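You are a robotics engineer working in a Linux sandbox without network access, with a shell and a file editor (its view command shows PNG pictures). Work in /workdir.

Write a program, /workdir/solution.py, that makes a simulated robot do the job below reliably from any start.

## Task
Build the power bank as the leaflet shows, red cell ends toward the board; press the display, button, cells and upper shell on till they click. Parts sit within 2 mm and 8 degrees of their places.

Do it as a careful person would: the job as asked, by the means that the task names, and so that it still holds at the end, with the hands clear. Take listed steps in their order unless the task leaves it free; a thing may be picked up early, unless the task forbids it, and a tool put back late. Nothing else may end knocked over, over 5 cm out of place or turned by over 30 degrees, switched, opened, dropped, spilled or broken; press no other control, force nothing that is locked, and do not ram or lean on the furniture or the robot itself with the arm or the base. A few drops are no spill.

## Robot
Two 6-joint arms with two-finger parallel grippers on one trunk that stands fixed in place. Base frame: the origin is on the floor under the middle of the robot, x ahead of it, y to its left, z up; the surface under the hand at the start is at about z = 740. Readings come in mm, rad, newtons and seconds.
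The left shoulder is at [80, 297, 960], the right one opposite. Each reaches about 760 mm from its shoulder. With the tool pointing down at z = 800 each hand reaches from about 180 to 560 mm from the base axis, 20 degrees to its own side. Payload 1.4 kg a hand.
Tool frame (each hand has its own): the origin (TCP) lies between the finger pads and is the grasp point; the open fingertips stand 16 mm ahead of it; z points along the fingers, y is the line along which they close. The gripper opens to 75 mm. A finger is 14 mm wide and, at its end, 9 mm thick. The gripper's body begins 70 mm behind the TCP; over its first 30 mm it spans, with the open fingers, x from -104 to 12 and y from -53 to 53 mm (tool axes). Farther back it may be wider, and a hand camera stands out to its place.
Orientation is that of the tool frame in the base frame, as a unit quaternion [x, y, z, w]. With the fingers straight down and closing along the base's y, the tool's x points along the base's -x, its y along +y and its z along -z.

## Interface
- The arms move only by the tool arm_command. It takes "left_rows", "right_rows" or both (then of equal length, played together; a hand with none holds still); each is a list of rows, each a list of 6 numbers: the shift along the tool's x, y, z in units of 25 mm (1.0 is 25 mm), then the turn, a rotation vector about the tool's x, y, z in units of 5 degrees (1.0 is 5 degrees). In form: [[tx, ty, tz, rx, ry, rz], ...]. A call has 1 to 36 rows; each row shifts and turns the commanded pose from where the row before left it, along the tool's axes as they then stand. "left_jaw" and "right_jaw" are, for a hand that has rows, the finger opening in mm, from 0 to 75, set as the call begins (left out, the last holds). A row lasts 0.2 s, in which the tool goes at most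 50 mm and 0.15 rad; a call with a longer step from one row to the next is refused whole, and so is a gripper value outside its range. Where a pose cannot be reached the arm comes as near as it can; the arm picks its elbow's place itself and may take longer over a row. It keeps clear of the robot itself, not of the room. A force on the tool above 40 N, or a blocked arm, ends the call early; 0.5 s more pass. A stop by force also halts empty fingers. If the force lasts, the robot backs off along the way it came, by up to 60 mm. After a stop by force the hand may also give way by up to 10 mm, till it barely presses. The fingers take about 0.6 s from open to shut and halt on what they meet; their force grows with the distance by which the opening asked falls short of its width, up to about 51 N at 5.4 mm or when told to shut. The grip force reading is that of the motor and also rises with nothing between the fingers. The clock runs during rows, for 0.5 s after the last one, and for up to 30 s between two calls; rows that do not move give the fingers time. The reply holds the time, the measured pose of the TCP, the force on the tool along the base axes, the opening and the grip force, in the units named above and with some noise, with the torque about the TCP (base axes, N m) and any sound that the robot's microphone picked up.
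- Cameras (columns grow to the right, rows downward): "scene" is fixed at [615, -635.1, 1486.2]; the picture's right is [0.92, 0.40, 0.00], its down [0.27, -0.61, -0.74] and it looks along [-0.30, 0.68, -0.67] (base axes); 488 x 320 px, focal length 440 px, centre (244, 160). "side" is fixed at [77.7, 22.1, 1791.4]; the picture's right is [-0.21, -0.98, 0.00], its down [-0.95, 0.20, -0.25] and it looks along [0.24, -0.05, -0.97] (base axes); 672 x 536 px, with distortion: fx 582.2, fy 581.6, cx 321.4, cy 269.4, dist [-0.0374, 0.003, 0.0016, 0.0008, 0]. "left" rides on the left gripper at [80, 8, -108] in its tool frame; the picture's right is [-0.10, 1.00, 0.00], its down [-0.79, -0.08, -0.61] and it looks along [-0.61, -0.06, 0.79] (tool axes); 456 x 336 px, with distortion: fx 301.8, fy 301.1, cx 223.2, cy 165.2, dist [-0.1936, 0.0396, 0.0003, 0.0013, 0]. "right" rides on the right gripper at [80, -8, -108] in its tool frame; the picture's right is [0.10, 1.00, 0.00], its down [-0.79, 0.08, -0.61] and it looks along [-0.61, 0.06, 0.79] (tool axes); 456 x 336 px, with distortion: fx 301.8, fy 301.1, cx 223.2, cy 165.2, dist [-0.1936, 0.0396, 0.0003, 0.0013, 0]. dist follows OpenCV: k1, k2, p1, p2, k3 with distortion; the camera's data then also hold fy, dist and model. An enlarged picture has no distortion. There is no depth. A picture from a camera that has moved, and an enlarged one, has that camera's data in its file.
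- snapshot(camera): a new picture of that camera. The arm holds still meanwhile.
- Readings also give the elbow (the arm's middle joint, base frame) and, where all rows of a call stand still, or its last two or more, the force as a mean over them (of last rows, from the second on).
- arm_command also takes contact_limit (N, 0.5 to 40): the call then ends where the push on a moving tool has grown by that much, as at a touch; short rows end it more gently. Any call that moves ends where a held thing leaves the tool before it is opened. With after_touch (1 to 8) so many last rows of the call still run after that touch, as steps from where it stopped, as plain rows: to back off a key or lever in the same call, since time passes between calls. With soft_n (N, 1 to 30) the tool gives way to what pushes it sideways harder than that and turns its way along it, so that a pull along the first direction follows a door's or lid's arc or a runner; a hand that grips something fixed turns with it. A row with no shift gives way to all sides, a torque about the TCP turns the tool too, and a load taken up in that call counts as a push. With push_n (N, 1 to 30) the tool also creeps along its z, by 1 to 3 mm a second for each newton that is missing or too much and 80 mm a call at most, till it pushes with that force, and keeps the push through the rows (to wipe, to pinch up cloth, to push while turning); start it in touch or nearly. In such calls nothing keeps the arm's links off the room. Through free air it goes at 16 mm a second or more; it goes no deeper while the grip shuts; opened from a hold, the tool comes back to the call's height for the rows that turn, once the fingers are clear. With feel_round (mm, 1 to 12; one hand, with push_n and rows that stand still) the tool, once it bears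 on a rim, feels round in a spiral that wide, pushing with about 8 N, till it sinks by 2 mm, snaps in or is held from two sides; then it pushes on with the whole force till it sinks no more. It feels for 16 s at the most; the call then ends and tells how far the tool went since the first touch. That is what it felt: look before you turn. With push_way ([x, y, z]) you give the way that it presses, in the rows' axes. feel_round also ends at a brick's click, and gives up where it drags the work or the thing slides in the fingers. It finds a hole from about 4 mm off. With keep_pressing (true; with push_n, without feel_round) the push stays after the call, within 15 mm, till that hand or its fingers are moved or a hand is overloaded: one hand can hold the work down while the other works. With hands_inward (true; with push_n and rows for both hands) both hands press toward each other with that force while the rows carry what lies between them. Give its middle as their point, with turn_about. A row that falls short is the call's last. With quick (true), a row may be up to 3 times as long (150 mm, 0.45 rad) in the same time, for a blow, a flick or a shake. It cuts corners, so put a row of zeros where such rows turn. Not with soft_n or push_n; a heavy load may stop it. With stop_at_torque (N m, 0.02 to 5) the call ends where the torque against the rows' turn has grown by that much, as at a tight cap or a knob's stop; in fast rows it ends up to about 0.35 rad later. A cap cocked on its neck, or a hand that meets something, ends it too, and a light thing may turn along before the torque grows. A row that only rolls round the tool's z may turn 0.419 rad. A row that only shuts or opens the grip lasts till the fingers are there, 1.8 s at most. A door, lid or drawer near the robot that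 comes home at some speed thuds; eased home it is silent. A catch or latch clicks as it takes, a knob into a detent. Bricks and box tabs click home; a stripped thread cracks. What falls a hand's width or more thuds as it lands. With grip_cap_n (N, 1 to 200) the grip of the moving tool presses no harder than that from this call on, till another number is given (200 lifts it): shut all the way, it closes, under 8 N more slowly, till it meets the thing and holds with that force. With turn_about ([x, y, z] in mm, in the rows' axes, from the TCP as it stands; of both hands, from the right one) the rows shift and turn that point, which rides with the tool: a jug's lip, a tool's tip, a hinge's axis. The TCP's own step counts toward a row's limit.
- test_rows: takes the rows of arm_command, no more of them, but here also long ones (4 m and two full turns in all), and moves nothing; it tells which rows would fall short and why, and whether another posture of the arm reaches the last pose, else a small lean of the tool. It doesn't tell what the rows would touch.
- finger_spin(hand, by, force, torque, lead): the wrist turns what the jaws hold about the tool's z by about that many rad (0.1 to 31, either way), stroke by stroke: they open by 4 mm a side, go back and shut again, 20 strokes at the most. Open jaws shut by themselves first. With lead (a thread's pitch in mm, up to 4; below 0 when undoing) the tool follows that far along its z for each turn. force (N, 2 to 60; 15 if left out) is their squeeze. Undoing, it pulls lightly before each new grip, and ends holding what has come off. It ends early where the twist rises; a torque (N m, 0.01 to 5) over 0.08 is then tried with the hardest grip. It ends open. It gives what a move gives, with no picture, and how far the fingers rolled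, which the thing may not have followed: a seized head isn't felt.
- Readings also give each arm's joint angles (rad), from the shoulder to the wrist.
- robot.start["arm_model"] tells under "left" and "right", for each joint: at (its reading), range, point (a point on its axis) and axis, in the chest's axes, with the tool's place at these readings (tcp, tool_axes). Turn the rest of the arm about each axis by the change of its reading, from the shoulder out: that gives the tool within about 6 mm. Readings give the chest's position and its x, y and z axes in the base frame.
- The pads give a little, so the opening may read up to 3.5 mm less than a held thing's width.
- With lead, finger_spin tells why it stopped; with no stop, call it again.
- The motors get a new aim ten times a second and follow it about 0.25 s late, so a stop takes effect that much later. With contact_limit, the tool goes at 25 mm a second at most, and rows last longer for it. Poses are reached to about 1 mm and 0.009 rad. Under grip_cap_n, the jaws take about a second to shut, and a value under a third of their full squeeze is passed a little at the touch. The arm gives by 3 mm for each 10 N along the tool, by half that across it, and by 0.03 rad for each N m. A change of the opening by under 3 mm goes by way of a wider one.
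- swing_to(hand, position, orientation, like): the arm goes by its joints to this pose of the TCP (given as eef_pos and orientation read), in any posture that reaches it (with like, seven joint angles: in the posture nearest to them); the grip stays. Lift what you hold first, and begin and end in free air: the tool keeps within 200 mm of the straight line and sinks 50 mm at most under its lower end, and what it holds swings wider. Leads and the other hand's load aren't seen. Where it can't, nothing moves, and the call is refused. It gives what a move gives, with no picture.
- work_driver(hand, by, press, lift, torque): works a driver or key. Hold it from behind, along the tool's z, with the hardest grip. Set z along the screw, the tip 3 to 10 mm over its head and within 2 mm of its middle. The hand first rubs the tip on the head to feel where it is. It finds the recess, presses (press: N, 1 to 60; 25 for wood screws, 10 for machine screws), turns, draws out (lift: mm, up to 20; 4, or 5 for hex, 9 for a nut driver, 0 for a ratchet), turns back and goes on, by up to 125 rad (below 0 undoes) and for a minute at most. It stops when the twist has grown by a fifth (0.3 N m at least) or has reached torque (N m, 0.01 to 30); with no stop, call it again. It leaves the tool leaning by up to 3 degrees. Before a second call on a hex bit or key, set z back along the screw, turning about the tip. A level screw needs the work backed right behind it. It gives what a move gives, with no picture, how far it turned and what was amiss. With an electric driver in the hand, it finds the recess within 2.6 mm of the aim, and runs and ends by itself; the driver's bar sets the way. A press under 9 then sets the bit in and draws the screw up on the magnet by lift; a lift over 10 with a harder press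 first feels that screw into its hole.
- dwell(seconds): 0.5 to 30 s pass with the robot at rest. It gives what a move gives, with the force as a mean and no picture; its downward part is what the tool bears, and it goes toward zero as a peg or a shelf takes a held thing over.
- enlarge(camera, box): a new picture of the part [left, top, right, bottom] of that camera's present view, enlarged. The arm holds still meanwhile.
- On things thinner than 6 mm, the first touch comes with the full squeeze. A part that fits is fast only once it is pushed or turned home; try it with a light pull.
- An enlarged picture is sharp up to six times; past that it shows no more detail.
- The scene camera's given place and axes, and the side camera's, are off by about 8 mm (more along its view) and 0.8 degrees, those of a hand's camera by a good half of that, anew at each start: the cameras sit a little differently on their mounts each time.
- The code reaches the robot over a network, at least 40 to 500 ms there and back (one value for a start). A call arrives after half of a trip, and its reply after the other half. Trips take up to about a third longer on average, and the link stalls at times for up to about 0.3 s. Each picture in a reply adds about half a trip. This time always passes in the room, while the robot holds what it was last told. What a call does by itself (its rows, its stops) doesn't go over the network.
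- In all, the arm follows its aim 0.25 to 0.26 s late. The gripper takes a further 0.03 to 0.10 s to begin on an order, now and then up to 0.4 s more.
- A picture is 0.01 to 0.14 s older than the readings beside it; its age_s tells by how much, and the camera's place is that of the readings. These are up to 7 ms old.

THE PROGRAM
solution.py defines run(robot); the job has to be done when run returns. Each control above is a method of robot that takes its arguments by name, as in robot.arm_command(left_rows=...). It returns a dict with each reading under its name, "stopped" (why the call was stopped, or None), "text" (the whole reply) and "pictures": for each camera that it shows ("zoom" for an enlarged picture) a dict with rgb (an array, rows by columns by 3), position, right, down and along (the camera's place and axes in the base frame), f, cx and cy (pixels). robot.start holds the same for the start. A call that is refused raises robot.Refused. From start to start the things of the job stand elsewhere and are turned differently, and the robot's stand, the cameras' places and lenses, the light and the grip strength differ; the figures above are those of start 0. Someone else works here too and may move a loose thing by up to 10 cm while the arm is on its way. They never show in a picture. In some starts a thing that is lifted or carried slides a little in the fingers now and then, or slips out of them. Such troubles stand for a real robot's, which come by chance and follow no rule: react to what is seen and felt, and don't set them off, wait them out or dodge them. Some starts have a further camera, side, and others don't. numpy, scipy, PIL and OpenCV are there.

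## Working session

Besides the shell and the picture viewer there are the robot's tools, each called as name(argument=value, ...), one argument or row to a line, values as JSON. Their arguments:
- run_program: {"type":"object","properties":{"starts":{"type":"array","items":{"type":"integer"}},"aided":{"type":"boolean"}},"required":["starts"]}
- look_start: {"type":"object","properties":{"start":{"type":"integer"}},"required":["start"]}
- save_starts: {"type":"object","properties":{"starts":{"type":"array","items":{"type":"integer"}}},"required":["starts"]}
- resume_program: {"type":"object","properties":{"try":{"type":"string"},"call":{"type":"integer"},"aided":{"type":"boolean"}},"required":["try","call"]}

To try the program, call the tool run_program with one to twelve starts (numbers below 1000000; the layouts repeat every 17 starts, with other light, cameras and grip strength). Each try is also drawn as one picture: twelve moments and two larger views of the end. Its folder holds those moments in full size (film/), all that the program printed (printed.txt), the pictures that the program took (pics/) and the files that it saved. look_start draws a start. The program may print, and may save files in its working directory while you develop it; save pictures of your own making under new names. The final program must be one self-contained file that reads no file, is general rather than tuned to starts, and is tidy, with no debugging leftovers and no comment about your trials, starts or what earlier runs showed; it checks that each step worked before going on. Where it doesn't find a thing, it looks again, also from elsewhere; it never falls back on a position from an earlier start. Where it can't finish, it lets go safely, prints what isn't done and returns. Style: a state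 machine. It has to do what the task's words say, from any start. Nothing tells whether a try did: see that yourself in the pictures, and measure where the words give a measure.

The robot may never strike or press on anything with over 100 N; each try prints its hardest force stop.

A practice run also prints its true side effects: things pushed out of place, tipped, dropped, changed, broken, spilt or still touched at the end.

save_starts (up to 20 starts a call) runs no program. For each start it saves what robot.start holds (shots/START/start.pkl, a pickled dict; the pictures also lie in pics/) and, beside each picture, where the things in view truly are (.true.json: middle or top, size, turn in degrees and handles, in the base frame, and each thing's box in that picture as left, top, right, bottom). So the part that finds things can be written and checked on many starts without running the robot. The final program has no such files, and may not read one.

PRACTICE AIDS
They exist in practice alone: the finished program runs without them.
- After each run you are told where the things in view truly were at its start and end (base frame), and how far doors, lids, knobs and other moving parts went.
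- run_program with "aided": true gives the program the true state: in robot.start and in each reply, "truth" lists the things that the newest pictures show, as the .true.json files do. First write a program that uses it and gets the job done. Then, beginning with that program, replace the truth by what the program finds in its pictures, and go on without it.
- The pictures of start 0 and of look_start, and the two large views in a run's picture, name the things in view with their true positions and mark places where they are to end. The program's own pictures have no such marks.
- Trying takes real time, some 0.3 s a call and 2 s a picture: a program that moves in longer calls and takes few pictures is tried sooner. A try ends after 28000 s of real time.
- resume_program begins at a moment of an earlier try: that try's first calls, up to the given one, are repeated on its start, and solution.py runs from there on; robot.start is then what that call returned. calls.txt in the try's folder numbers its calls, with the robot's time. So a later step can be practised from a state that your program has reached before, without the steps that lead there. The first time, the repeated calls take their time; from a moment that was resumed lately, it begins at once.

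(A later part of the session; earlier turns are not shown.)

```bash
cd /workdir; cat src/30_vision.py src/40_belief.py
```

```text
# ---------------------------------------------------------------------------
# Pictures: colours, edges and the fitting of shapes
# ---------------------------------------------------------------------------

TONE_LOW, TONE_HIGH, TONE_STEPS = np.array([-3.0, -1.8, -2.4]), np.array([0.7, 1.8, 1.8]), np.array([25, 181, 211])


def tones(rgb):
    """Brightness and two colour ratios, all as logarithms."""
    logs = np.log(rgb + np.float32(10))
    return np.stack([np.log(rgb.max(-1) + np.float32(10)),
                     logs[..., 0] - logs[..., 1], logs[..., 2] - logs[..., 1]], -1)


def colour_table():
    """For each step of tone, how likely it is to be each colour."""
    grid = np.stack(np.meshgrid(*map(np.linspace, TONE_LOW, TONE_HIGH, TONE_STEPS), indexing="ij"), -1).reshape(-1, 3)
    table = np.zeros((len(COLOURS), len(grid)), np.float32)
    for colour, blobs in PALETTE.items():
        for share, middle, triangle in blobs:
            root = np.zeros((3, 3))
            root[np.tril_indices(3)] = triangle
            far = (((grid - middle) @ np.linalg.inv(root).T) ** 2).sum(1)
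            table[colour] += share / np.linalg.det(root) * (1 + far / 5) ** -4
    table **= 0.7
    table /= table.sum(0) + 0.2
    table[BACKGROUND] = table[BENCH] + table[MAT]
    return table


SUITS = colour_table()
USUAL_BENCH_TONE = (5.15, -0.18, -0.16)


def bench_tone(rgb):
    """The tone of the lit bench in a picture, or None where too little of it shows."""
    tone = tones(rgb[::2, ::2].astype(np.float32)).reshape(-1, 3)
    tone = tone[(np.abs(tone[:, 1] + 0.19) < 0.13) & (np.abs(tone[:, 2] + 0.16) < 0.12) & (tone[:, 0] > 4.3)]
    if len(tone) < 1500:
        return None
    lit = tone[tone[:, 0] >= np.median(tone[:, 0])]
    return np.median(lit, 0)


class Picture:
    """An undistorted picture. `eye` is the camera's pose in the frame in which shapes are placed."""

    def __init__(self, data, balance, eye=np.eye(4)):
        self.f, self.centre = data["f"], np.array([data["cx"], data["cy"]])
        self.rgb = cv2.GaussianBlur(np.asarray(data["rgb"], np.float32), (0, 0), 0.6)
        self.size = np.array(self.rgb.shape[1::-1])
        self.eye = eye
        self.tone = tones(self.rgb) - np.float32(balance)
        steps = np.rint((self.tone - TONE_LOW) / (TONE_HIGH - TONE_LOW) * (TONE_STEPS - 1)).astype(np.int32)
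        self.index = np.ravel_multi_index(tuple(np.moveaxis(steps, -1, 0)), TONE_STEPS, mode="clip").astype(np.int32)

    def project(self, points):
        local = apply(inv(self.eye), points)
        return self.centre + self.f * local[..., :2] / np.maximum(local[..., 2:], 1.0)

    def rays(self, pixels):
        pixels = np.atleast_2d(pixels)
        return np.c_[(pixels - self.centre) / self.f, np.ones(len(pixels))] @ self.eye[:3, :3].T

    def onto_plane(self, pixels, height):
        rays = self.rays(pixels)
        return self.eye[:3, 3] + rays * ((height - self.eye[2, 3]) / rays[:, 2:])

    def scale(self, point):
        """Pixels to the mm at a point."""
        return self.f / max(apply(inv(self.eye), point)[2], 20)

    def holds(self, pixels, margin=0):
        return ((pixels >= margin) & (pixels <= self.size - 1 - margin)).all(-1)

    def suits(self, colour, pixels=None):
        if pixels is None:
            return SUITS[colour][self.index]
        u, v = np.moveaxis(np.clip(np.rint(pixels), 0, self.size - 1).astype(int), -1, 0)
        return SUITS[colour, self.index[v, u]]

    def render(self, scene, pixels):
        """Depth, colour, shape and solid seen at these pixels, for a scene of (shape, pose) pairs."""
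        rays = self.rays(pixels)
        depth, colour = np.full(len(rays), np.inf), np.full(len(rays), BACKGROUND)
        owner, solid = np.full(len(rays), -1), np.full(len(rays), -1)
        for number, (shape, T) in enumerate(scene):
            far, which = shape.cast(apply(inv(T), self.eye[:3, 3]), rays @ T[:3, :3])
            nearer = far < depth
            depth[nearer], colour[nearer] = far[nearer], shape.colour[which[nearer]]
            owner[nearer], solid[nearer] = number, which[nearer]
        return depth, colour, owner, solid

    def covered(self, scene, margin):
        """The pixels that a scene covers, with so many more about them."""
        pixels = np.stack(np.meshgrid(*(np.arange(0.5, n, 2) for n in self.size)), -1)
        owner = self.render(scene, pixels.reshape(-1, 2))[2].reshape(pixels.shape[:2])
        return cv2.resize(cv2.dilate(np.uint8(owner >= 0), np.ones((margin | 1,) * 2)), tuple(self.size)) > 0


@dataclass
class Outline:
    """Points on a shape's visible colour edges in one picture."""
    points: np.ndarray      # in the shape's frame
    pixels: np.ndarray
    normals: np.ndarray     # in the picture, from the inner colour to the outer
    inner: np.ndarray
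    outer: np.ndarray
    rim: np.ndarray         # whether the outer side lies off the shape, so that anything may show there
    glossy: np.ndarray      # whether glare or a mirror image may hide the edge


def find_outline(picture, shape, T, others=(), spacing=5.0, most=500):
    edges = shape.outline(apply(inv(T), picture.eye[:3, 3]))
    ends = shape.points[edges[:, :2]]
    ahead = apply(inv(picture.eye) @ T, ends)[..., 2].min(1) > 20
    edges, ends = edges[ahead], ends[ahead]
    tips = picture.project(apply(T, ends))
    along = tips[:, 1] - tips[:, 0]
    lengths = np.linalg.norm(along, axis=1) + 1e-9
    total = np.r_[0, np.cumsum(lengths)]
    marks = np.arange(spacing / 2, total[-1], spacing)
    which = np.searchsorted(total, marks) - 1
    places = (marks - total[which]) / lengths[which]
    points = ends[which, 0] + places[:, None] * (ends[which, 1] - ends[which, 0])
    pixels = picture.project(apply(T, points))
    keep = np.flatnonzero(picture.holds(pixels, 3))
    keep = keep[::max(1, len(keep) // (3 * most))]
    which, points, pixels = which[keep], points[keep], pixels[keep]
    normals = (along / lengths[:, None])[which][:, ::-1] * (1, -1)
    sides = np.vstack([pixels + step * normals for step in (-0.6, 0.6, -2, 2)])
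    depth, colour, owner, solid = (a.reshape(4, -1) for a in picture.render([(shape, T), *others], sides))
    own_depth = apply(inv(picture.eye) @ T, points)[:, 2]
    own = (owner == 0) & (solid == edges[which, 4])
    flip = own[1].astype(int)
    rows = np.arange(len(points))
    inner, outer = colour[flip, rows], colour[1 - flip, rows]
    keep = ((own[0] != own[1]) & (inner != outer) & (inner < HOLE) & (outer < HOLE) & (colour[:2] == colour[2:]).all(0)
            & (depth[1 - flip, rows] > own_depth - 1.5 * own_depth / picture.f - 1.0))
    normals = normals * (1 - 2 * flip)[:, None]
    # Seen from low down, a cell's underside mirrors the ground and cannot be told from it.
    sight = picture.eye[:3, 3] - T[:3, 3]
    if sight[2] < 0.45 * np.linalg.norm(sight) and PURPLE in shape.colour[:1]:
        keep &= points @ T[2, :3] > -0.6 * shape.high[2]
    grazing = np.abs(depth[2 + flip, rows].clip(0, 1e4) - own_depth) > 5 * own_depth / picture.f
    glossy = (inner == METAL) | (outer == METAL) | (inner == BLACK) & grazing
    return Outline(*(a[keep] for a in (points, pixels, normals, inner, outer, owner[1 - flip, rows] != 0, glossy)))


def find_edges(picture, outline, reach):
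    """Seeks each outline point's edge along its normal: the offsets in pixels and how clear they are, 0 to 1."""
    side = 4
    steps = np.arange(-reach - side, reach + side + 1)
    line = (outline.pixels[:, None] + steps[:, None] * outline.normals[:, None]).astype(np.float32)
    across = (outline.normals[:, None, ::-1] * (1, -1)).astype(np.float32)
    rgb = sum(cv2.remap(picture.rgb, line + k * across, None, cv2.INTER_LINEAR, borderMode=cv2.BORDER_REPLICATE)
              for k in (-1.5, 0, 1.5)) / 3
    inner, outer = picture.suits(outline.inner[:, None], line), picture.suits(outline.outer[:, None], line)
    outer, n = np.maximum(outer, 0.02 * outline.rim[:, None] - inner), len(steps)

    def mean(values, offsets):
        return sum(values[:, side + k:n - side + k] for k in offsets) / len(offsets)

    share = 1 / (inner + outer + 0.01)
    before, after = mean(inner * share, (-4, -3, -2)), mean(outer * share, (2, 3, 4))
    slope = np.linalg.norm(rgb[:, 2:] - rgb[:, :-2], axis=2)[:, side - 2:n - side]
    left, middle, right = slope[:, :-2], slope[:, 1:-1], slope[:, 2:]
    contrast = middle / (middle + 4 + 0.05 * mean(rgb.max(2), (0,)))
    clarity = before * after * contrast * (middle >= left) * (middle >= right)
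    best = (clarity * (1 - 0.35 * (steps[side:-side] / reach) ** 2)).argmax(1)
    rows = np.arange(len(best))
    left, middle, right = left[rows, best], middle[rows, best], right[rows, best]
    return best - reach + 0.5 * (right - left) / np.maximum(2 * middle - left - right, 1e-3), clarity[rows, best]


def edge_slopes(picture, T, outline):
    """How each outline point moves along its normal, in pixels, with a twist of the shape."""
    to_camera = inv(picture.eye) @ T
    local = apply(to_camera, outline.points)
    lean = -(outline.normals * local[:, :2]).sum(1) / local[:, 2]
    push = (np.c_[outline.normals, lean] * (picture.f / local[:, 2:])) @ to_camera[:3, :3]
    return np.c_[push, np.cross(outline.points, push)], picture.f / local[:, 2]


@dataclass
class Fit:
    """A shape's pose, with the cost of a twist t away from it: t @ information @ t / 2 - pull @ t."""
    T: np.ndarray
    support: float = 0.0    # the share of the expected outline that was found
    weakest: float = 0.0    # that share, of the edges in the direction in which it is least
    count: int = 0          # outline points found
    information: np.ndarray = None
    pull: np.ndarray = None


DIRECTIONS = np.array([np.cos(np.arange(36) * 5 * DEG), np.sin(np.arange(36) * 5 * DEG)])


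def fit_shape(picture, shape, T, prior, spread, others=(), reaches=(10, 6, 3, 2)):
    """Moves a shape from T till its outline lies on the picture's edges, as far as `spread` about `prior` allows."""
    stiffness = np.linalg.inv(spread + 1e-10 * np.eye(6))
    for reach in reaches:
        outline = find_outline(picture, shape, T, others)
        if len(outline.points) < 6:
            return Fit(T)
        offsets, clarity = find_edges(picture, outline, reach)
        slopes, scale = edge_slopes(picture, T, outline)
        noise = np.hypot(0.45, 0.06 * scale)
        weight = np.clip(clarity / 0.4, 0, 1) ** 2 / (3 * noise) ** 2
        stray, step = twist(inv(prior) @ T), np.zeros(6)
        for width in np.geomspace(max(reach, 2), max(reach / 3, 1), 5):
            robust = weight / (1 + ((offsets - slopes @ step) / (width * noise / 0.6)) ** 2) ** 2
            information = slopes.T @ (slopes * robust[:, None])
            step = np.linalg.solve(information + stiffness, slopes.T @ (robust * offsets) - stiffness @ stray)
        T = T @ untwist(step)
    left = offsets - slopes @ step
    good = (np.abs(left) < 2.2 * noise) & (clarity > 0.15)
    middle = outline.points.mean(0)
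    sight = middle - apply(inv(T), picture.eye[:3, 3])
    lever = np.vstack([np.cross(middle, np.eye(3)).T, np.eye(3)])
    flaw = 0.004 ** 2 * lever @ lever.T
    flaw[:3, :3] += 0.08 ** 2 * np.eye(3) + 0.005 ** 2 * np.outer(sight, sight)
    damping = np.linalg.inv(np.eye(6) + information @ flaw)
    weights = np.where(outline.glossy & ~good, 0.3, 1)
    facing = weights[:, None] * (outline.normals @ DIRECTIONS) ** 2
    weakest = (good @ facing / (facing.sum(0) + 0.5)).min()
    return Fit(T, float(np.average(good, weights=weights)), float(weakest), int(good.sum()),
               damping @ information, damping @ slopes.T @ (robust * left))


def slide_shape(picture, shape, T, others=(), reach=40):
    """A shape's pose, moved across the picture to where its outline best parts its colours."""
    outline = find_outline(picture, shape, T, others, most=80)
    if len(outline.points) < 8:
        return T
    keep = slice(None, None, max(1, len(outline.points) // 120))
    pixels, normals, inner, outer = (a[keep] for a in (outline.pixels, outline.normals, outline.inner, outline.outer))
    best = np.zeros(2)
    for stride in (max(reach / 10, 1.5), 1.0):
        steps = np.arange(-reach, reach + 0.1, stride)
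        shifts = best + np.stack(np.meshgrid(steps, steps), -1).reshape(-1, 2)
        scores = 0
        for way, wanted, unwanted in ((-1, inner, outer), (1, outer, inner)):
            probes = pixels + way * (1.5 + stride * 0.7) * normals + shifts[:, None]
            yes, no = picture.suits(wanted, probes), picture.suits(unwanted, probes)
            scores = scores + (picture.holds(probes) * (yes - no) / (yes + no + 0.02)).mean(1) / 2
        best, reach = shifts[(scores - 1e-4 * np.abs(shifts).sum(1)).argmax()], math.ceil(stride)
    middle = apply(T, outline.points.mean(0))
    before, after = picture.rays(picture.project(middle) + np.array([(0, 0), best]))
    eye = picture.eye[:3, 3]
    return shift(*eye) @ pose(rotation=rotation_onto(before, after)) @ shift(*-eye) @ T


# ---------------------------------------------------------------------------
# What is known, and how well: one Kalman filter for the arms' faults and the things' poses
# ---------------------------------------------------------------------------

@dataclass(eq=False)
class Node:
    """A vector or a pose, and its rows in the filter."""
    value: np.ndarray
    span: slice


def nudged(value, step):
    return value @ untwist(step) if value.ndim == 2 else value + step


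def difference(a, b):
    return twist(inv(a) @ b) if a.ndim == 2 else b - a


class Belief:
    def __init__(self):
        self.nodes, self.cov = [], np.zeros((0, 0))

    def add(self, value, sigma):
        node = Node(value, slice(len(self.cov), len(self.cov) + len(sigma)))
        self.nodes.append(node)
        self.cov = block_diag(self.cov, np.diag(np.square(sigma)))
        return node

    def loosen(self, node, spread, keep=1.0):
        """Adds to a node's doubts, given as sigmas or as a covariance, and keeps a share of the old ones."""
        self.cov[node.span] *= keep
        self.cov[:, node.span] *= keep
        self.cov[node.span, node.span] += spread if np.ndim(spread) == 2 else np.diag(np.square(spread))

    def slopes(self, function):
        """A function of the nodes: its value, and how that changes with each row of the filter."""
        base, small = function(), 1e-5
        slopes = np.zeros((len(difference(base, base)), len(self.cov)))
        for node in self.nodes:
            value, size = node.value, node.span.stop - node.span.start
            node.value = nudged(value, small * np.sqrt(np.arange(1, size + 1)))
            if not np.array_equal(function(), base):
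                for row, step in enumerate(small * np.eye(size), node.span.start):
                    node.value = nudged(value, step)
                    slopes[:, row] = difference(base, function()) / small
            node.value = value
        return base, slopes

    def spread(self, function):
        slopes = self.slopes(function)[1]
        return slopes @ self.cov @ slopes.T

    def assign(self, node, function):
        """Gives a node the value of a function of the nodes, with all its doubts."""
        node.value, slopes = self.slopes(function)
        change = np.eye(len(self.cov))
        change[node.span] = slopes
        self.cov = change @ self.cov @ change.T

    def observe(self, error, information, pull=0.0):
        """Takes in that the vector e = error() costs e @ information @ e / 2 - pull @ e."""
        before, step = [node.value for node in self.nodes], np.zeros(len(self.cov))
        for _ in range(3):
            value, slopes = self.slopes(error)
            shared = self.cov @ slopes.T
            gain = shared @ np.linalg.inv(np.eye(len(value)) + information @ slopes @ shared)
            step = gain @ (pull - information @ (value - slopes @ step))
            for node, old in zip(self.nodes, before):
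                node.value = nudged(old, step[node.span])
        self.cov -= gain @ information @ shared.T
        self.cov = (self.cov + self.cov.T) / 2
```

```bash
cd /workdir; cat src/50_arm.py src/60_world.py
```

```text
# ---------------------------------------------------------------------------
# The arms. Joints: azimuth, shoulder, elbow, wrist pitch, wrist tilt, roll
# ---------------------------------------------------------------------------

SHOULDER = np.array([60.0, 300.0, 960.0])
SHOULDER_OUT, UPPER_ARM, FOREARM, FOREARM_BEND, WRIST_LINK = 20.0, 264.0, 252.2, 0.2402, 74.0
WRIST_IN_TOOL = np.array([-44.05, 0.0, -166.3])
JOINT_LOW = np.array([-2.4, -1.45, 0.55, -1.45, -1.4, -1.95])
JOINT_HIGH = np.array([2.4, 1.95, 2.95, 1.45, 1.4, 1.95])
USUAL_PLACE = (400.0, 300.0, 760.0)
EASY_ELBOW = 1.15     # an arm that is stretched farther is hard to steer
JOINT_DRAG = np.array([0, 0.013, 0.010, 0.010, 0, 0])
DITHER = np.array([0.02, 0, 0, 0, 0.035, 0.04])
PLAY = np.array([1.2, 1.2, 1.2, 0.005, 0.005, 0.005])
MOST_TRIM = np.array([10, 10, 14, 0.05, 0.05, 0.05])
SETTLE_DROP = 25.0
CLEAR_HEIGHT = 870.0
OPEN = 75.0


def hand_pose(position, yaw=0.0, lean=0.0):
    """Fingers down and the camera toward the robot; a lean above zero points the fingers away from the camera."""
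    return pose(position) @ turn(Z, yaw) @ turn(Y, math.pi - lean)


def tool_at(joints, sign):
    azimuth, shoulder, elbow, wrist, tilt, roll = joints.tolist()
    fore, pitch = shoulder + elbow - FOREARM_BEND, shoulder + elbow + wrist
    out = SHOULDER_OUT + UPPER_ARM * math.sin(shoulder) + FOREARM * math.sin(fore) + WRIST_LINK * math.sin(pitch)
    up = UPPER_ARM * math.cos(shoulder) + FOREARM * math.cos(fore) + WRIST_LINK * math.cos(pitch)
    axes = rot((0, 0, azimuth)) @ rot((0, pitch, 0)) @ rot((tilt, 0, 0)) @ rot((0, 0, roll))
    centre = SHOULDER * (1, sign, 1) + (out * math.cos(azimuth), out * math.sin(azimuth), up)
    return pose(centre - axes @ WRIST_IN_TOOL, axes)


def joints_for(T, sign, least_elbow=FOREARM_BEND):
    """The joints that bring the tool to a pose, or as near as the stretched arm comes; for one pose or many."""
    x, z = T[..., :3, 0], T[..., :3, 2]
    centre = T[..., :3, 3] + T[..., :3, :3] @ WRIST_IN_TOOL - SHOULDER * (1, sign, 1)
    azimuth = np.arctan2(centre[..., 1], centre[..., 0])
    c, s = np.cos(azimuth), np.sin(azimuth)
    pitch = np.arctan2(z[..., 0] * c + z[..., 1] * s, z[..., 2]) % (2 * math.pi)
    tilt = np.arcsin(np.clip(z[..., 0] * s - z[..., 1] * c, -1, 1))
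    out = np.hypot(centre[..., 0], centre[..., 1]) - SHOULDER_OUT - WRIST_LINK * np.sin(pitch)
    up = centre[..., 2] - WRIST_LINK * np.cos(pitch)
    bend = np.arccos(np.clip((out ** 2 + up ** 2 - UPPER_ARM ** 2 - FOREARM ** 2) / (2 * UPPER_ARM * FOREARM), -1, 1))
    bend = np.maximum(bend, least_elbow - FOREARM_BEND)
    shoulder = np.arctan2(out, up) - np.arctan2(FOREARM * np.sin(bend), UPPER_ARM + FOREARM * np.cos(bend))
    elbow = bend + FOREARM_BEND
    unrolled = np.stack([np.cos(pitch) * c, np.cos(pitch) * s, -np.sin(pitch)], -1)
    roll = np.arctan2((np.cross(unrolled, x) * z).sum(-1), (unrolled * x).sum(-1))
    return np.stack([azimuth, shoulder, elbow, pitch - shoulder - elbow, tilt, roll], -1)


def camera_mount(sign):
    position = np.array([80.0, 8.0 * sign, -108.0])
    along = unit(-4 * Z - position)
    right = unit(np.cross(along, Z))
    return pose(position, np.c_[right, np.cross(along, right), along])


def between(A, B, step=30.0, angle=0.12):
    """Poses on the straight way from A to B, B included."""
    way, swing = B[:3, 3] - A[:3, 3], rotvec(inv(A) @ B)
    count = max(1, math.ceil(max(np.linalg.norm(way) / step, np.linalg.norm(swing) / angle)))
    return [pose(A[:3, 3] + way * k / count, A[:3, :3] @ rot(swing * k / count)) for k in range(1, count + 1)]


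class Blocked(Exception):
    """A move was stopped on its way."""


class Arm:
    """One arm with its hand camera. Its methods take true poses; `command` is what the robot has been told."""

    def __init__(self, robot, belief, side):
        self.robot, self.belief, self.side = robot, belief, side
        self.sign = 1 if side == "left" else -1
        self.lens = robot.start["pictures"][side]
        self.size = np.array(np.shape(self.lens["rgb"])[1::-1])
        self.offsets = belief.add(np.zeros(6), [0.015, 0.018, 0.02, 0.05, 0.035, 0.045])
        self.sag = belief.add(np.zeros(4), [0.015, 0.02, 0.02, 0.025])
        # In front of the shoulder the tool is about where it is read, whatever the joints' offsets: the stand makes up for them.
        usual = joints_for(hand_pose(USUAL_PLACE), 1)
        self.stand = belief.add(-2 * Z, [2.5, 2.5, 4])
        belief.assign(self.stand, lambda: self.stand.value + (tool_at(usual, 1) - tool_at(usual + self.offsets.value, 1))[:3, 3])
        self.play = belief.add(np.eye(4), PLAY)
        self.mount = belief.add(camera_mount(self.sign), [3.5, 3.5, 5, 0.005, 0.005, 0.005])
        self.balance = self.joints = self.angles = None
        self.trim = np.zeros(6)
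        self.clicked = self.knows_fingers = False
        self.take(robot.start)
        self.command = tool_at(self.joints, self.sign)

    def take(self, reply):
        """Takes in a reply's readings. The farther the arm has gone, the less holds of what was known of its play."""
        self.angles = a = [float(angle) for angle in reply[self.side + "_joint angles"]]
        joints = np.array([-self.sign * a[0], a[1], a[3], a[4], self.sign * (math.pi / 2 - a[5]), -self.sign * a[6]])
        if self.joints is not None:
            keep = math.exp(-np.linalg.norm((joints - self.joints) * (4, 4, 3, 2, 2, 1)))
            self.play.value = untwist(keep * twist(self.play.value))
            self.belief.loosen(self.play, PLAY * math.sqrt(1.08 - keep ** 2), keep)
        self.joints, self.width, self.push = joints, reply[self.side + "_width"], reply[self.side + "_force"][2]
        self.listen(reply)

    def listen(self, reply):
        heard = " ".join(line for line in reply["text"].splitlines() if line.startswith("heard"))
        self.clicked |= "snap" in heard or "click" in heard

    def bend(self, joints):
        """By how much the true joints differ from their readings."""
        _, shoulder, elbow, wrist, tilt, _ = joints.tolist()
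        hand = 0.5 * math.sin(shoulder + elbow + wrist)
        fore = hand + 0.85 * math.sin(shoulder + elbow - FOREARM_BEND) - 0.7
        levers = np.array([fore + 0.9 * math.sin(shoulder) - 0.5, fore, hand, 0.3 * math.sin(tilt)])
        return self.offsets.value + np.r_[0, self.sag.value * levers, 0]

    def pose_at(self, joints):
        """The tool's true pose at these readings, but for the play."""
        return pose(self.stand.value) @ tool_at(joints + self.bend(joints), self.sign)

    def true_joints(self, poses):
        return joints_for(pose(-self.stand.value) @ poses, self.sign)

    def pose(self):
        return self.pose_at(self.joints) @ self.play.value

    def eye(self):
        return self.pose() @ self.mount.value

    def reach_cost(self, poses):
        """Low where the arm has room to move about these poses, endless where it cannot take them."""
        joints = self.true_joints(poses)
        readings = joints - self.offsets.value
        spare = np.minimum(readings - JOINT_LOW, JOINT_HIGH - readings).min(-1)
        possible = (spare > 0) & (joints[..., 2] > JOINT_LOW[2]) & (poses[..., 1, 3] * self.sign > -140)
        stretch = np.clip((EASY_ELBOW - readings[..., 2]) / 0.16, 0, None)
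        return np.where(possible, np.clip(1 - spare / 0.2, 0, 1) ** 2 + stretch ** 2, np.inf)

    def reading_for(self, T, sinking=0):
        """The read pose for a true one, with what friction takes while the tool sinks (1), rises (-1) or rests (0)."""
        joints = self.true_joints(T)
        drag = JOINT_DRAG * np.tanh((self.true_joints(shift(z=-1) @ T) - joints) / 4e-4)
        return tool_at(joints - self.bend(joints) + sinking * drag, self.sign)

    def aim(self, T, sinking=0, lead=None):
        """The command for a true pose."""
        lead = self.trim if lead is None else lead
        command = shift(*lead[:3]) @ self.reading_for(T, sinking) @ pose(rotation=rot(lead[3:]))
        low, high = JOINT_LOW - 0.04, JOINT_HIGH + 0.04
        return tool_at(np.clip(joints_for(command, self.sign, low[2]), low, high), self.sign)

    def gets_to(self, T):
        """Whether the joints' limits let the tool come within a little of a true pose."""
        return distance(self.pose_at(joints_for(self.aim(T, 0, np.zeros(6)), self.sign)), T) < 2.5

    def lead(self):
        """How far the command lies ahead of the tool: a shift along the base's axes and a turn about the tool's."""
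        read = self.reading_for(self.pose())
        return np.r_[self.command[:3, 3] - read[:3, 3], rotvec(inv(read) @ self.command)]

    def retrim(self, gain=1.0):
        """After settling, learns how far the command has to lie from where the tool is to be."""
        self.trim = np.clip(self.trim + gain * (self.lead() - self.trim), -MOST_TRIM, MOST_TRIM)

    def rows(self, commands):
        steps = [twist(inv(A) @ B) for A, B in zip([self.command, *commands], commands)]
        return {self.side + "_rows": (steps / np.repeat([25, 5 * DEG], 3)).tolist()}

    def can_follow(self, commands, onward=None):
        """Asks whether these commands are in reach and, with a pose to go on to, the way there and the swaying on it."""
        some = commands[::-1 - len(commands) // 30][::-1]
        for T in () if onward is None else (some[-1], self.aim(shift(z=SETTLE_DROP + 10) @ onward), self.aim(onward)):
            some += [tool_at(joints_for(T, self.sign) + sway * DITHER, self.sign) for sway in (-1, 1)]
        return "every row is in reach" in self.robot.test_rows(**self.rows(some))["text"]

    def send(self, commands, **options):
        steps = []
        for T in commands:
            steps += between(steps[-1] if steps else self.command, T, 40, 0.145)
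        for first in range(0, len(steps), 36):
            some = steps[first:first + 36]
            reply = self.robot.arm_command(**self.rows(some), **options)
            self.command = some[-1]
            self.take(reply)
            if reply["stopped"] or "out of reach" in reply["text"]:
                raise Blocked(f"the {self.side} arm was stopped: {reply['stopped'] or 'out of reach'}")

    def swing(self, T):
        """Goes to a pose in free air by the joints. The command, which drifts with the rows, is then known exactly again."""
        command = self.aim(T)
        self.take(self.robot.swing_to(hand=self.side, like=self.angles, position=command[:3, 3].tolist(),
                                      orientation=Rotation.from_matrix(command[:3, :3]).as_quat().tolist()))
        self.command = command

    def back_off(self):
        """After a stop, at which the robot has changed its command: gets clear and finds the command again."""
        outward = unit((self.pose()[:3, 3] - SHOULDER * (1, self.sign, 1)) * (1, 1, 0))
        rise = np.clip(CLEAR_HEIGHT - self.pose()[2, 3], 0, 60)
        for way in (rise * Z, 30 * (X + Z), 30 * (outward + Z), 30 * (Z - outward), 40 * X):
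            self.command = tool_at(self.joints, self.sign)
            with contextlib.suppress(Blocked):
                self.send([shift(*way * share) @ self.command for share in (0.1, 0.3, 0.6, 1, 1)])
            with contextlib.suppress(self.robot.Refused):
                return self.swing(self.pose())

    def settle(self, T):
        """Comes down onto a pose, swaying less and less, so that friction leaves the arm alike each time.

        Like all fine moves, it ends with the strain taken off the joints, which would else creep on.
        """
        rests = 1 - np.arange(25) / 24
        sinking = [joints_for(self.aim(shift(z=SETTLE_DROP * rest) @ T, 1), self.sign) for rest in rests]
        sways = [tool_at(joints + DITHER * rests[k] * (-1) ** (k // 2), self.sign) for k, joints in enumerate(sinking)]
        self.send(sways + 2 * sways[-1:] + [self.aim(T)])

    def move_by(self, way, step=2.5):
        """Goes on in a straight line from a settled pose."""
        here, lead = self.pose(), self.lead()
        goal = pose(way) @ here
        path = [self.aim(T, -unit(way)[2], lead) for T in [here] + between(here, goal, step)]
        self.send(path + 2 * path[-1:] + [self.aim(goal, 0, lead)])

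    def lower_to(self, height):
        """Goes down till the tool is at this height or something holds it back; gives the mm that are left."""
        top, sent = self.pose()[2, 3], 0.0
        friction = max(np.linalg.norm(self.pose()[:2, 3] - SHOULDER[:2] * (1, self.sign)) / 50, 8)
        while (left := self.pose()[2, 3] - height) > 0.8 and sent - (top - height - left) < friction:
            step = left - 2 if left > 6 else max(left, 1.5)
            self.move_by(-step * Z)
            sent += step
        return left

    def lift_to(self, height):
        """Goes straight up till the tool is at least at this height."""
        for _ in range(3):
            if (left := height - self.pose()[2, 3]) > 0:
                self.move_by((left + 6) * Z, 4)

    def press(self, force, lowest):
        """Pushes down till a click is heard, the force is reached or the tool has sunk too far; then eases off."""
        lead = self.lead()
        command = self.aim(self.pose(), 1, lead)
        for depth in np.arange(3, 3 * force, 3):
            if self.clicked or self.push > force or self.pose()[2, 3] < lowest:
                break
            self.send([shift(z=-depth) @ command] * 2)
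        self.send(between(self.command, self.aim(self.pose(), 0, lead), 8))

    def jaws(self, width, force=200):
        self.send([self.command], **{self.side + "_jaw": float(np.clip(width, 0, OPEN))}, grip_cap_n=force)

    def pixels(self, points):
        """Where points lie in the camera's own, distorted view, in shares of its width and height."""
        local = apply(inv(self.eye()), points)
        flat = np.clip(local[:, :2] / np.maximum(local[:, 2:], 20), -1, 1)
        square = (flat ** 2).sum(1, keepdims=True)
        k1, k2 = self.lens.get("dist", np.zeros(2))[:2]
        return ((self.lens["cx"], self.lens["cy"]) + self.lens["f"] * flat * (1 + k1 * square + k2 * square ** 2)) / self.size

    def picture(self, points=None, margin=0.0):
        """A new picture, enlarged so far that it just shows these points and so many mm about them."""
        middle, share = np.full(2, 0.5), 1.0
        if points is not None:
            pad = margin * self.lens["f"] / max(np.median(apply(inv(self.eye()), points)[:, 2]), 20) / self.size
            low, high = np.clip(self.pixels(points).min(0) - pad, 0, 1), np.clip(self.pixels(points).max(0) + pad, 0, 1)
            share = max((high - low).max(), 0.2)
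            middle = np.clip((low + high) / 2, share / 2, 1 - share / 2)
        frame = np.rint(np.r_[(middle - share / 2) * self.size, (middle + share / 2) * self.size]).astype(int)
        reply = self.robot.enlarge(camera=self.side, box=frame.tolist())
        self.listen(reply)
        data = reply["pictures"]["zoom"]
        if self.balance is None:
            self.balance = bench_tone(data["rgb"])
        return Picture(data, USUAL_BENCH_TONE if self.balance is None else self.balance, self.eye())


# ---------------------------------------------------------------------------
# The things on the bench
# ---------------------------------------------------------------------------

BENCH_TOP, MAT_THICKNESS = 740.0, 3.0
FINGER_SHAPES = [Shape([(UNKNOWN, points) for _, points in finger_solids(0) if points[:, 1].mean() * sign > 0])
                 for sign in (1, -1)]
GRIPPER_BODY = Shape([box(UNKNOWN, (-104, 15), both(60), (-100, -58))])
BEAM = Shape([box(UNKNOWN, (-150, 167), both(435), (790, 860))])    # the arms stand on it


def robot_shapes(arm):
    """What a hand's camera may see of the robot."""
    hand = arm.pose()
    return [(BEAM, SAME), (GRIPPER_BODY, hand)] + [(shape, hand @ shift(y=sign * arm.width / 2))
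                                                   for shape, sign in zip(FINGER_SHAPES, (1, -1))]


@dataclass
class Ground:
    """What a thing rests on: how far that rises over the bench, and the doubt in its height and its slope."""
    rise: float = 0.0
    mm: float = 0.3
    slope: float = 0.004


class Thing:
    """A part. Its node is its pose on the bench, or in the frame of the arm or the shell that carries it."""

    def __init__(self, kind, belief):
        self.kind, self.belief = kind, belief
        self.node = belief.add(SAME, np.zeros(6))
        self.carrier = None
        self.known = self.confirmed = False

    def pose(self):
        return self.node.value if self.carrier is None else self.carrier.pose() @ self.node.value

    def middle(self):
        return apply(self.pose(), self.kind.shape.middle)

    def points(self):
        return apply(self.pose(), self.kind.shape.points)

    def hand_to(self, carrier):
        self.belief.assign(self.node, self.pose if carrier is None else lambda: inv(carrier.pose()) @ self.pose())
        self.carrier = carrier

    def grip(self, arm, grasp):
        """Takes in that the fingers have shut on it, and so drawn it square between them."""
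        if grasp.rough:
            return self.swing_into(arm)
        self.hand_to(arm)
        across = np.abs(grasp.G[:3, 1])
        self.belief.loosen(self.node, np.r_[0.4 + 3 * across, 0.15 - 0.13 * across])

        def off_centre():
            D = self.node.value @ grasp.G
            return np.array([apply(D, FINGERTIP)[1], D[1, 0], D[1, 2]])

        self.belief.observe(off_centre, np.diag(np.array([0.15, 0.008, 0.015]) ** -2))

    def swing_into(self, arm):
        """Takes in that the fingers have turned it on the bench till it was as narrow as their opening."""
        tips, closing = apply(arm.pose(), FINGERTIP), arm.pose()[:3, 1]

        def across(angle):
            return (apply(about(tips, Z, angle), self.points()) - tips) @ closing

        angle = min(np.arange(-90, 91) * DEG, key=lambda angle: abs(np.ptp(across(angle)) - arm.width) + 4 * abs(angle))
        moved = pose(-closing * (across(angle).min() + across(angle).max()) / 2) @ about(tips, Z, angle)
        self.belief.assign(self.node, lambda: moved @ self.node.value)
        self.hand_to(arm)
        self.loosen(4, 0.15, 1)

    def slack(self, mm, angle, off_plane=0.1):
        """The covariance of its sliding and turning so far between the pads or on the bench, and a share of it off them."""
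        normal = self.node.value[1 if isinstance(self.carrier, Arm) else 2, :3]
        along = np.outer(normal, normal)
        plane, visible = np.eye(3) - along, np.diag([float(axis != self.kind.spin) for axis in range(3)])
        motion = block_diag(mm * (plane + off_plane * along), angle * visible @ (along + off_plane * plane))
        motion[:3] += np.cross(self.kind.shape.middle, motion[3:].T).T
        return motion @ motion.T

    def loosen(self, *amounts):
        self.belief.loosen(self.node, self.slack(*amounts))

    def put(self, T, carrier=None, sigma=(20, 20, 20, 0.25, 0.25, 0.25)):
        """Forgets where it was and takes it to be about here."""
        self.carrier, self.known, self.node.value = carrier, True, T
        self.belief.loosen(self.node, sigma, keep=0)

    def rest(self, ground):
        """Takes in that it rests on some ground, but not in what is plainly seen to be otherwise."""
        face, points = self.kind.face_down(self.pose()), self.kind.shape.points
        foot = self.kind.shape.middle + face * ((points - self.kind.shape.middle) @ face).max()
        level = np.array([axis for axis in np.eye(3) if abs(axis @ face) < 0.5])
        sigma = np.array([ground.slope, ground.slope, ground.mm])
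        if self.kind.spin is not None and not face[self.kind.spin]:
            sigma[:2][level[:, self.kind.spin] == 0] = 0.004

        def error():
            return np.r_[level @ self.pose()[2, :3], apply(self.pose(), foot)[2] - BENCH_TOP - ground.rise]

        odd = error() ** 2 > 9 * (self.belief.spread(error).diagonal() + sigma ** 2)
        self.belief.observe(error, np.diag(1 / (sigma ** 2 + odd * error() ** 2)))


class World:
    def __init__(self, robot):
        self.belief = Belief()
        self.arms = [Arm(robot, self.belief, side) for side in ("left", "right")]
        self.things = [Thing(kind, self.belief) for kind in KINDS for _ in range(kind.number)]
        self.shell = self.things[0]
        self.seated = {}    # the things that sit in their seats, by the number of their step

    def riders(self, carrier):
        return [thing for thing in self.things if thing.known and thing.carrier is carrier]

    def loose(self, kind):
        return [thing for thing in self.things if thing.kind is kind and thing not in self.seated.values()]

    def lying_on(self, base):
        """The loose things that lie on a thing, or in it."""
        outline = outline_of(base.points())
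        return [thing for thing in self.riders(None) if thing.middle()[2] > base.middle()[2] + 1
                and cv2.pointPolygonTest(outline, thing.middle()[:2].tolist(), True) > -4]

    def whole_shape(self, thing):
        """A thing's shape, with all that sits in it."""
        added = [(colour, apply(rider.node.value, points)) for rider in self.seated.values() if rider.carrier is thing
                 for colour, points in rider.kind.solids]
        return Shape(thing.kind.solids + added) if added else thing.kind.shape

    def scene(self, arm, without=None):
        """What may hide a thing from an arm's camera, or show behind it."""
        gone = [without, *(self.seated.values() if without is self.shell or not self.shell.known else ())]
        return robot_shapes(arm) + [(thing.kind.shape, thing.pose()) for thing in self.things
                                    if thing.known and thing not in gone]

    def take_in(self, arm, thing, picture, fit):
        back = inv(fit.T) @ picture.eye
        self.belief.observe(lambda: twist(back @ inv(arm.eye()) @ thing.pose()), fit.information, fit.pull)
        picture.eye = arm.eye()

    def find_fingers(self, arm):
        """Learns from the empty fingers how the camera sits on the hand, once both of them show clearly."""
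        if arm.knows_fingers or self.riders(arm):
            return
        picture = arm.picture(apply(arm.pose(), box(0, (0, 6), both(42), (-14, 16))[1]), 3)
        shape, picture.eye = Shape(finger_solids(arm.width)), arm.mount.value
        spread = self.belief.spread(lambda: inv(arm.mount.value))
        starts = (slide_shape(picture, shape, pose(mm * picture.eye[:3, 2]), (), picture.f / 13) for mm in range(-15, 16, 5))
        fit = max((fit_shape(picture, shape, T, SAME, spread) for T in starts), key=lambda fit: fit.support)
        if fit.support > 0.65:
            back, arm.knows_fingers = inv(fit.T) @ picture.eye, True
            self.belief.observe(lambda: twist(back @ inv(arm.mount.value)), fit.information, fit.pull)

    def doubt(self, arm, thing):
        """The covariance of a thing's pose as an arm's camera sees it."""
        return self.belief.spread(lambda: inv(arm.eye()) @ thing.pose())

    def measure(self, arm, thing, picture, slack, veils=()):
        """Seeks a thing in a picture where it should be, then up to `slack` mm from there; tells whether it is found."""
        picture.eye = arm.eye()
        shape, T, others = self.whole_shape(thing), thing.pose(), [*self.scene(arm, thing), *veils]
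        spread = self.doubt(arm, thing)

        def seek(mm):
            loose = spread + thing.slack(mm, min(mm / shape.reach, 0.2))
            reach = 2.5 * picture.scale(thing.middle()) * math.sqrt(loose.diagonal()[:3].max())
            return fit_shape(picture, shape, slide_shape(picture, shape, T, others, reach), T, loose, others)

        fit = seek(0.7)
        if fit.support < 0.85:
            fit = max((fit.support + 0.08, 0, fit), *((wide.support, 1, wide) for wide in [seek(slack / 2)]))[2]
        if fit.support < 0.5 or fit.count < (7 if fit.support > 0.8 else 15):
            return False
        stray = twist(inv(T) @ fit.T)
        if stray @ np.linalg.solve(np.eye(6) + fit.information @ spread, fit.information @ stray) > 20:
            moved = np.linalg.norm(apply(fit.T, shape.middle) - apply(T, shape.middle))
            thing.loosen(0.3 + moved, 0.005 + np.linalg.norm(stray[3:]))
        self.take_in(arm, thing, picture, fit)
        return True

    def see(self, arm, thing, slack=6.0, points=None):
        """Measures a thing in a new picture of it, or of these points."""
        margin = 3 + slack + 2 * math.sqrt(self.doubt(arm, thing).diagonal()[:3].max())
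        return self.measure(arm, thing, arm.picture(thing.points() if points is None else points, margin), slack)

    def seat_error(self, arm, thing, seat):
        """How far from its seat a part shows, in mm across the line of sight; endless where it does not show there."""
        shape = thing.kind.shape
        veil = Shape([box(UNKNOWN, *zip(shape.low - 2, shape.high + 2))])
        thing.put(seat, self.shell, np.zeros(6))
        picture = arm.picture(thing.points(), 26)
        if thing.kind is not UPPER and not self.measure(arm, self.shell, picture, 14, [(veil, thing.pose())]):
            return math.inf
        T, others, scale = thing.pose(), self.scene(arm, thing), picture.scale(thing.middle())
        fits = [fit_shape(picture, shape, start, T, thing.slack(mm, 0.03 * mm, 1), others)
                for start, mm in ((T, 1.2), (slide_shape(picture, shape, T, others, 7 * scale), 4))]
        fit = fits[fits[1].support > fits[0].support + 0.1]
        thing.loosen(3, 0.1, 1)
        if fit.support < 0.45:
            return math.inf
        self.take_in(arm, thing, picture, fit)
        moved = picture.project(apply(fit.T, shape.points)) - picture.project(apply(T, shape.points))
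        return float(np.linalg.norm(moved, axis=1).max() / scale)
```

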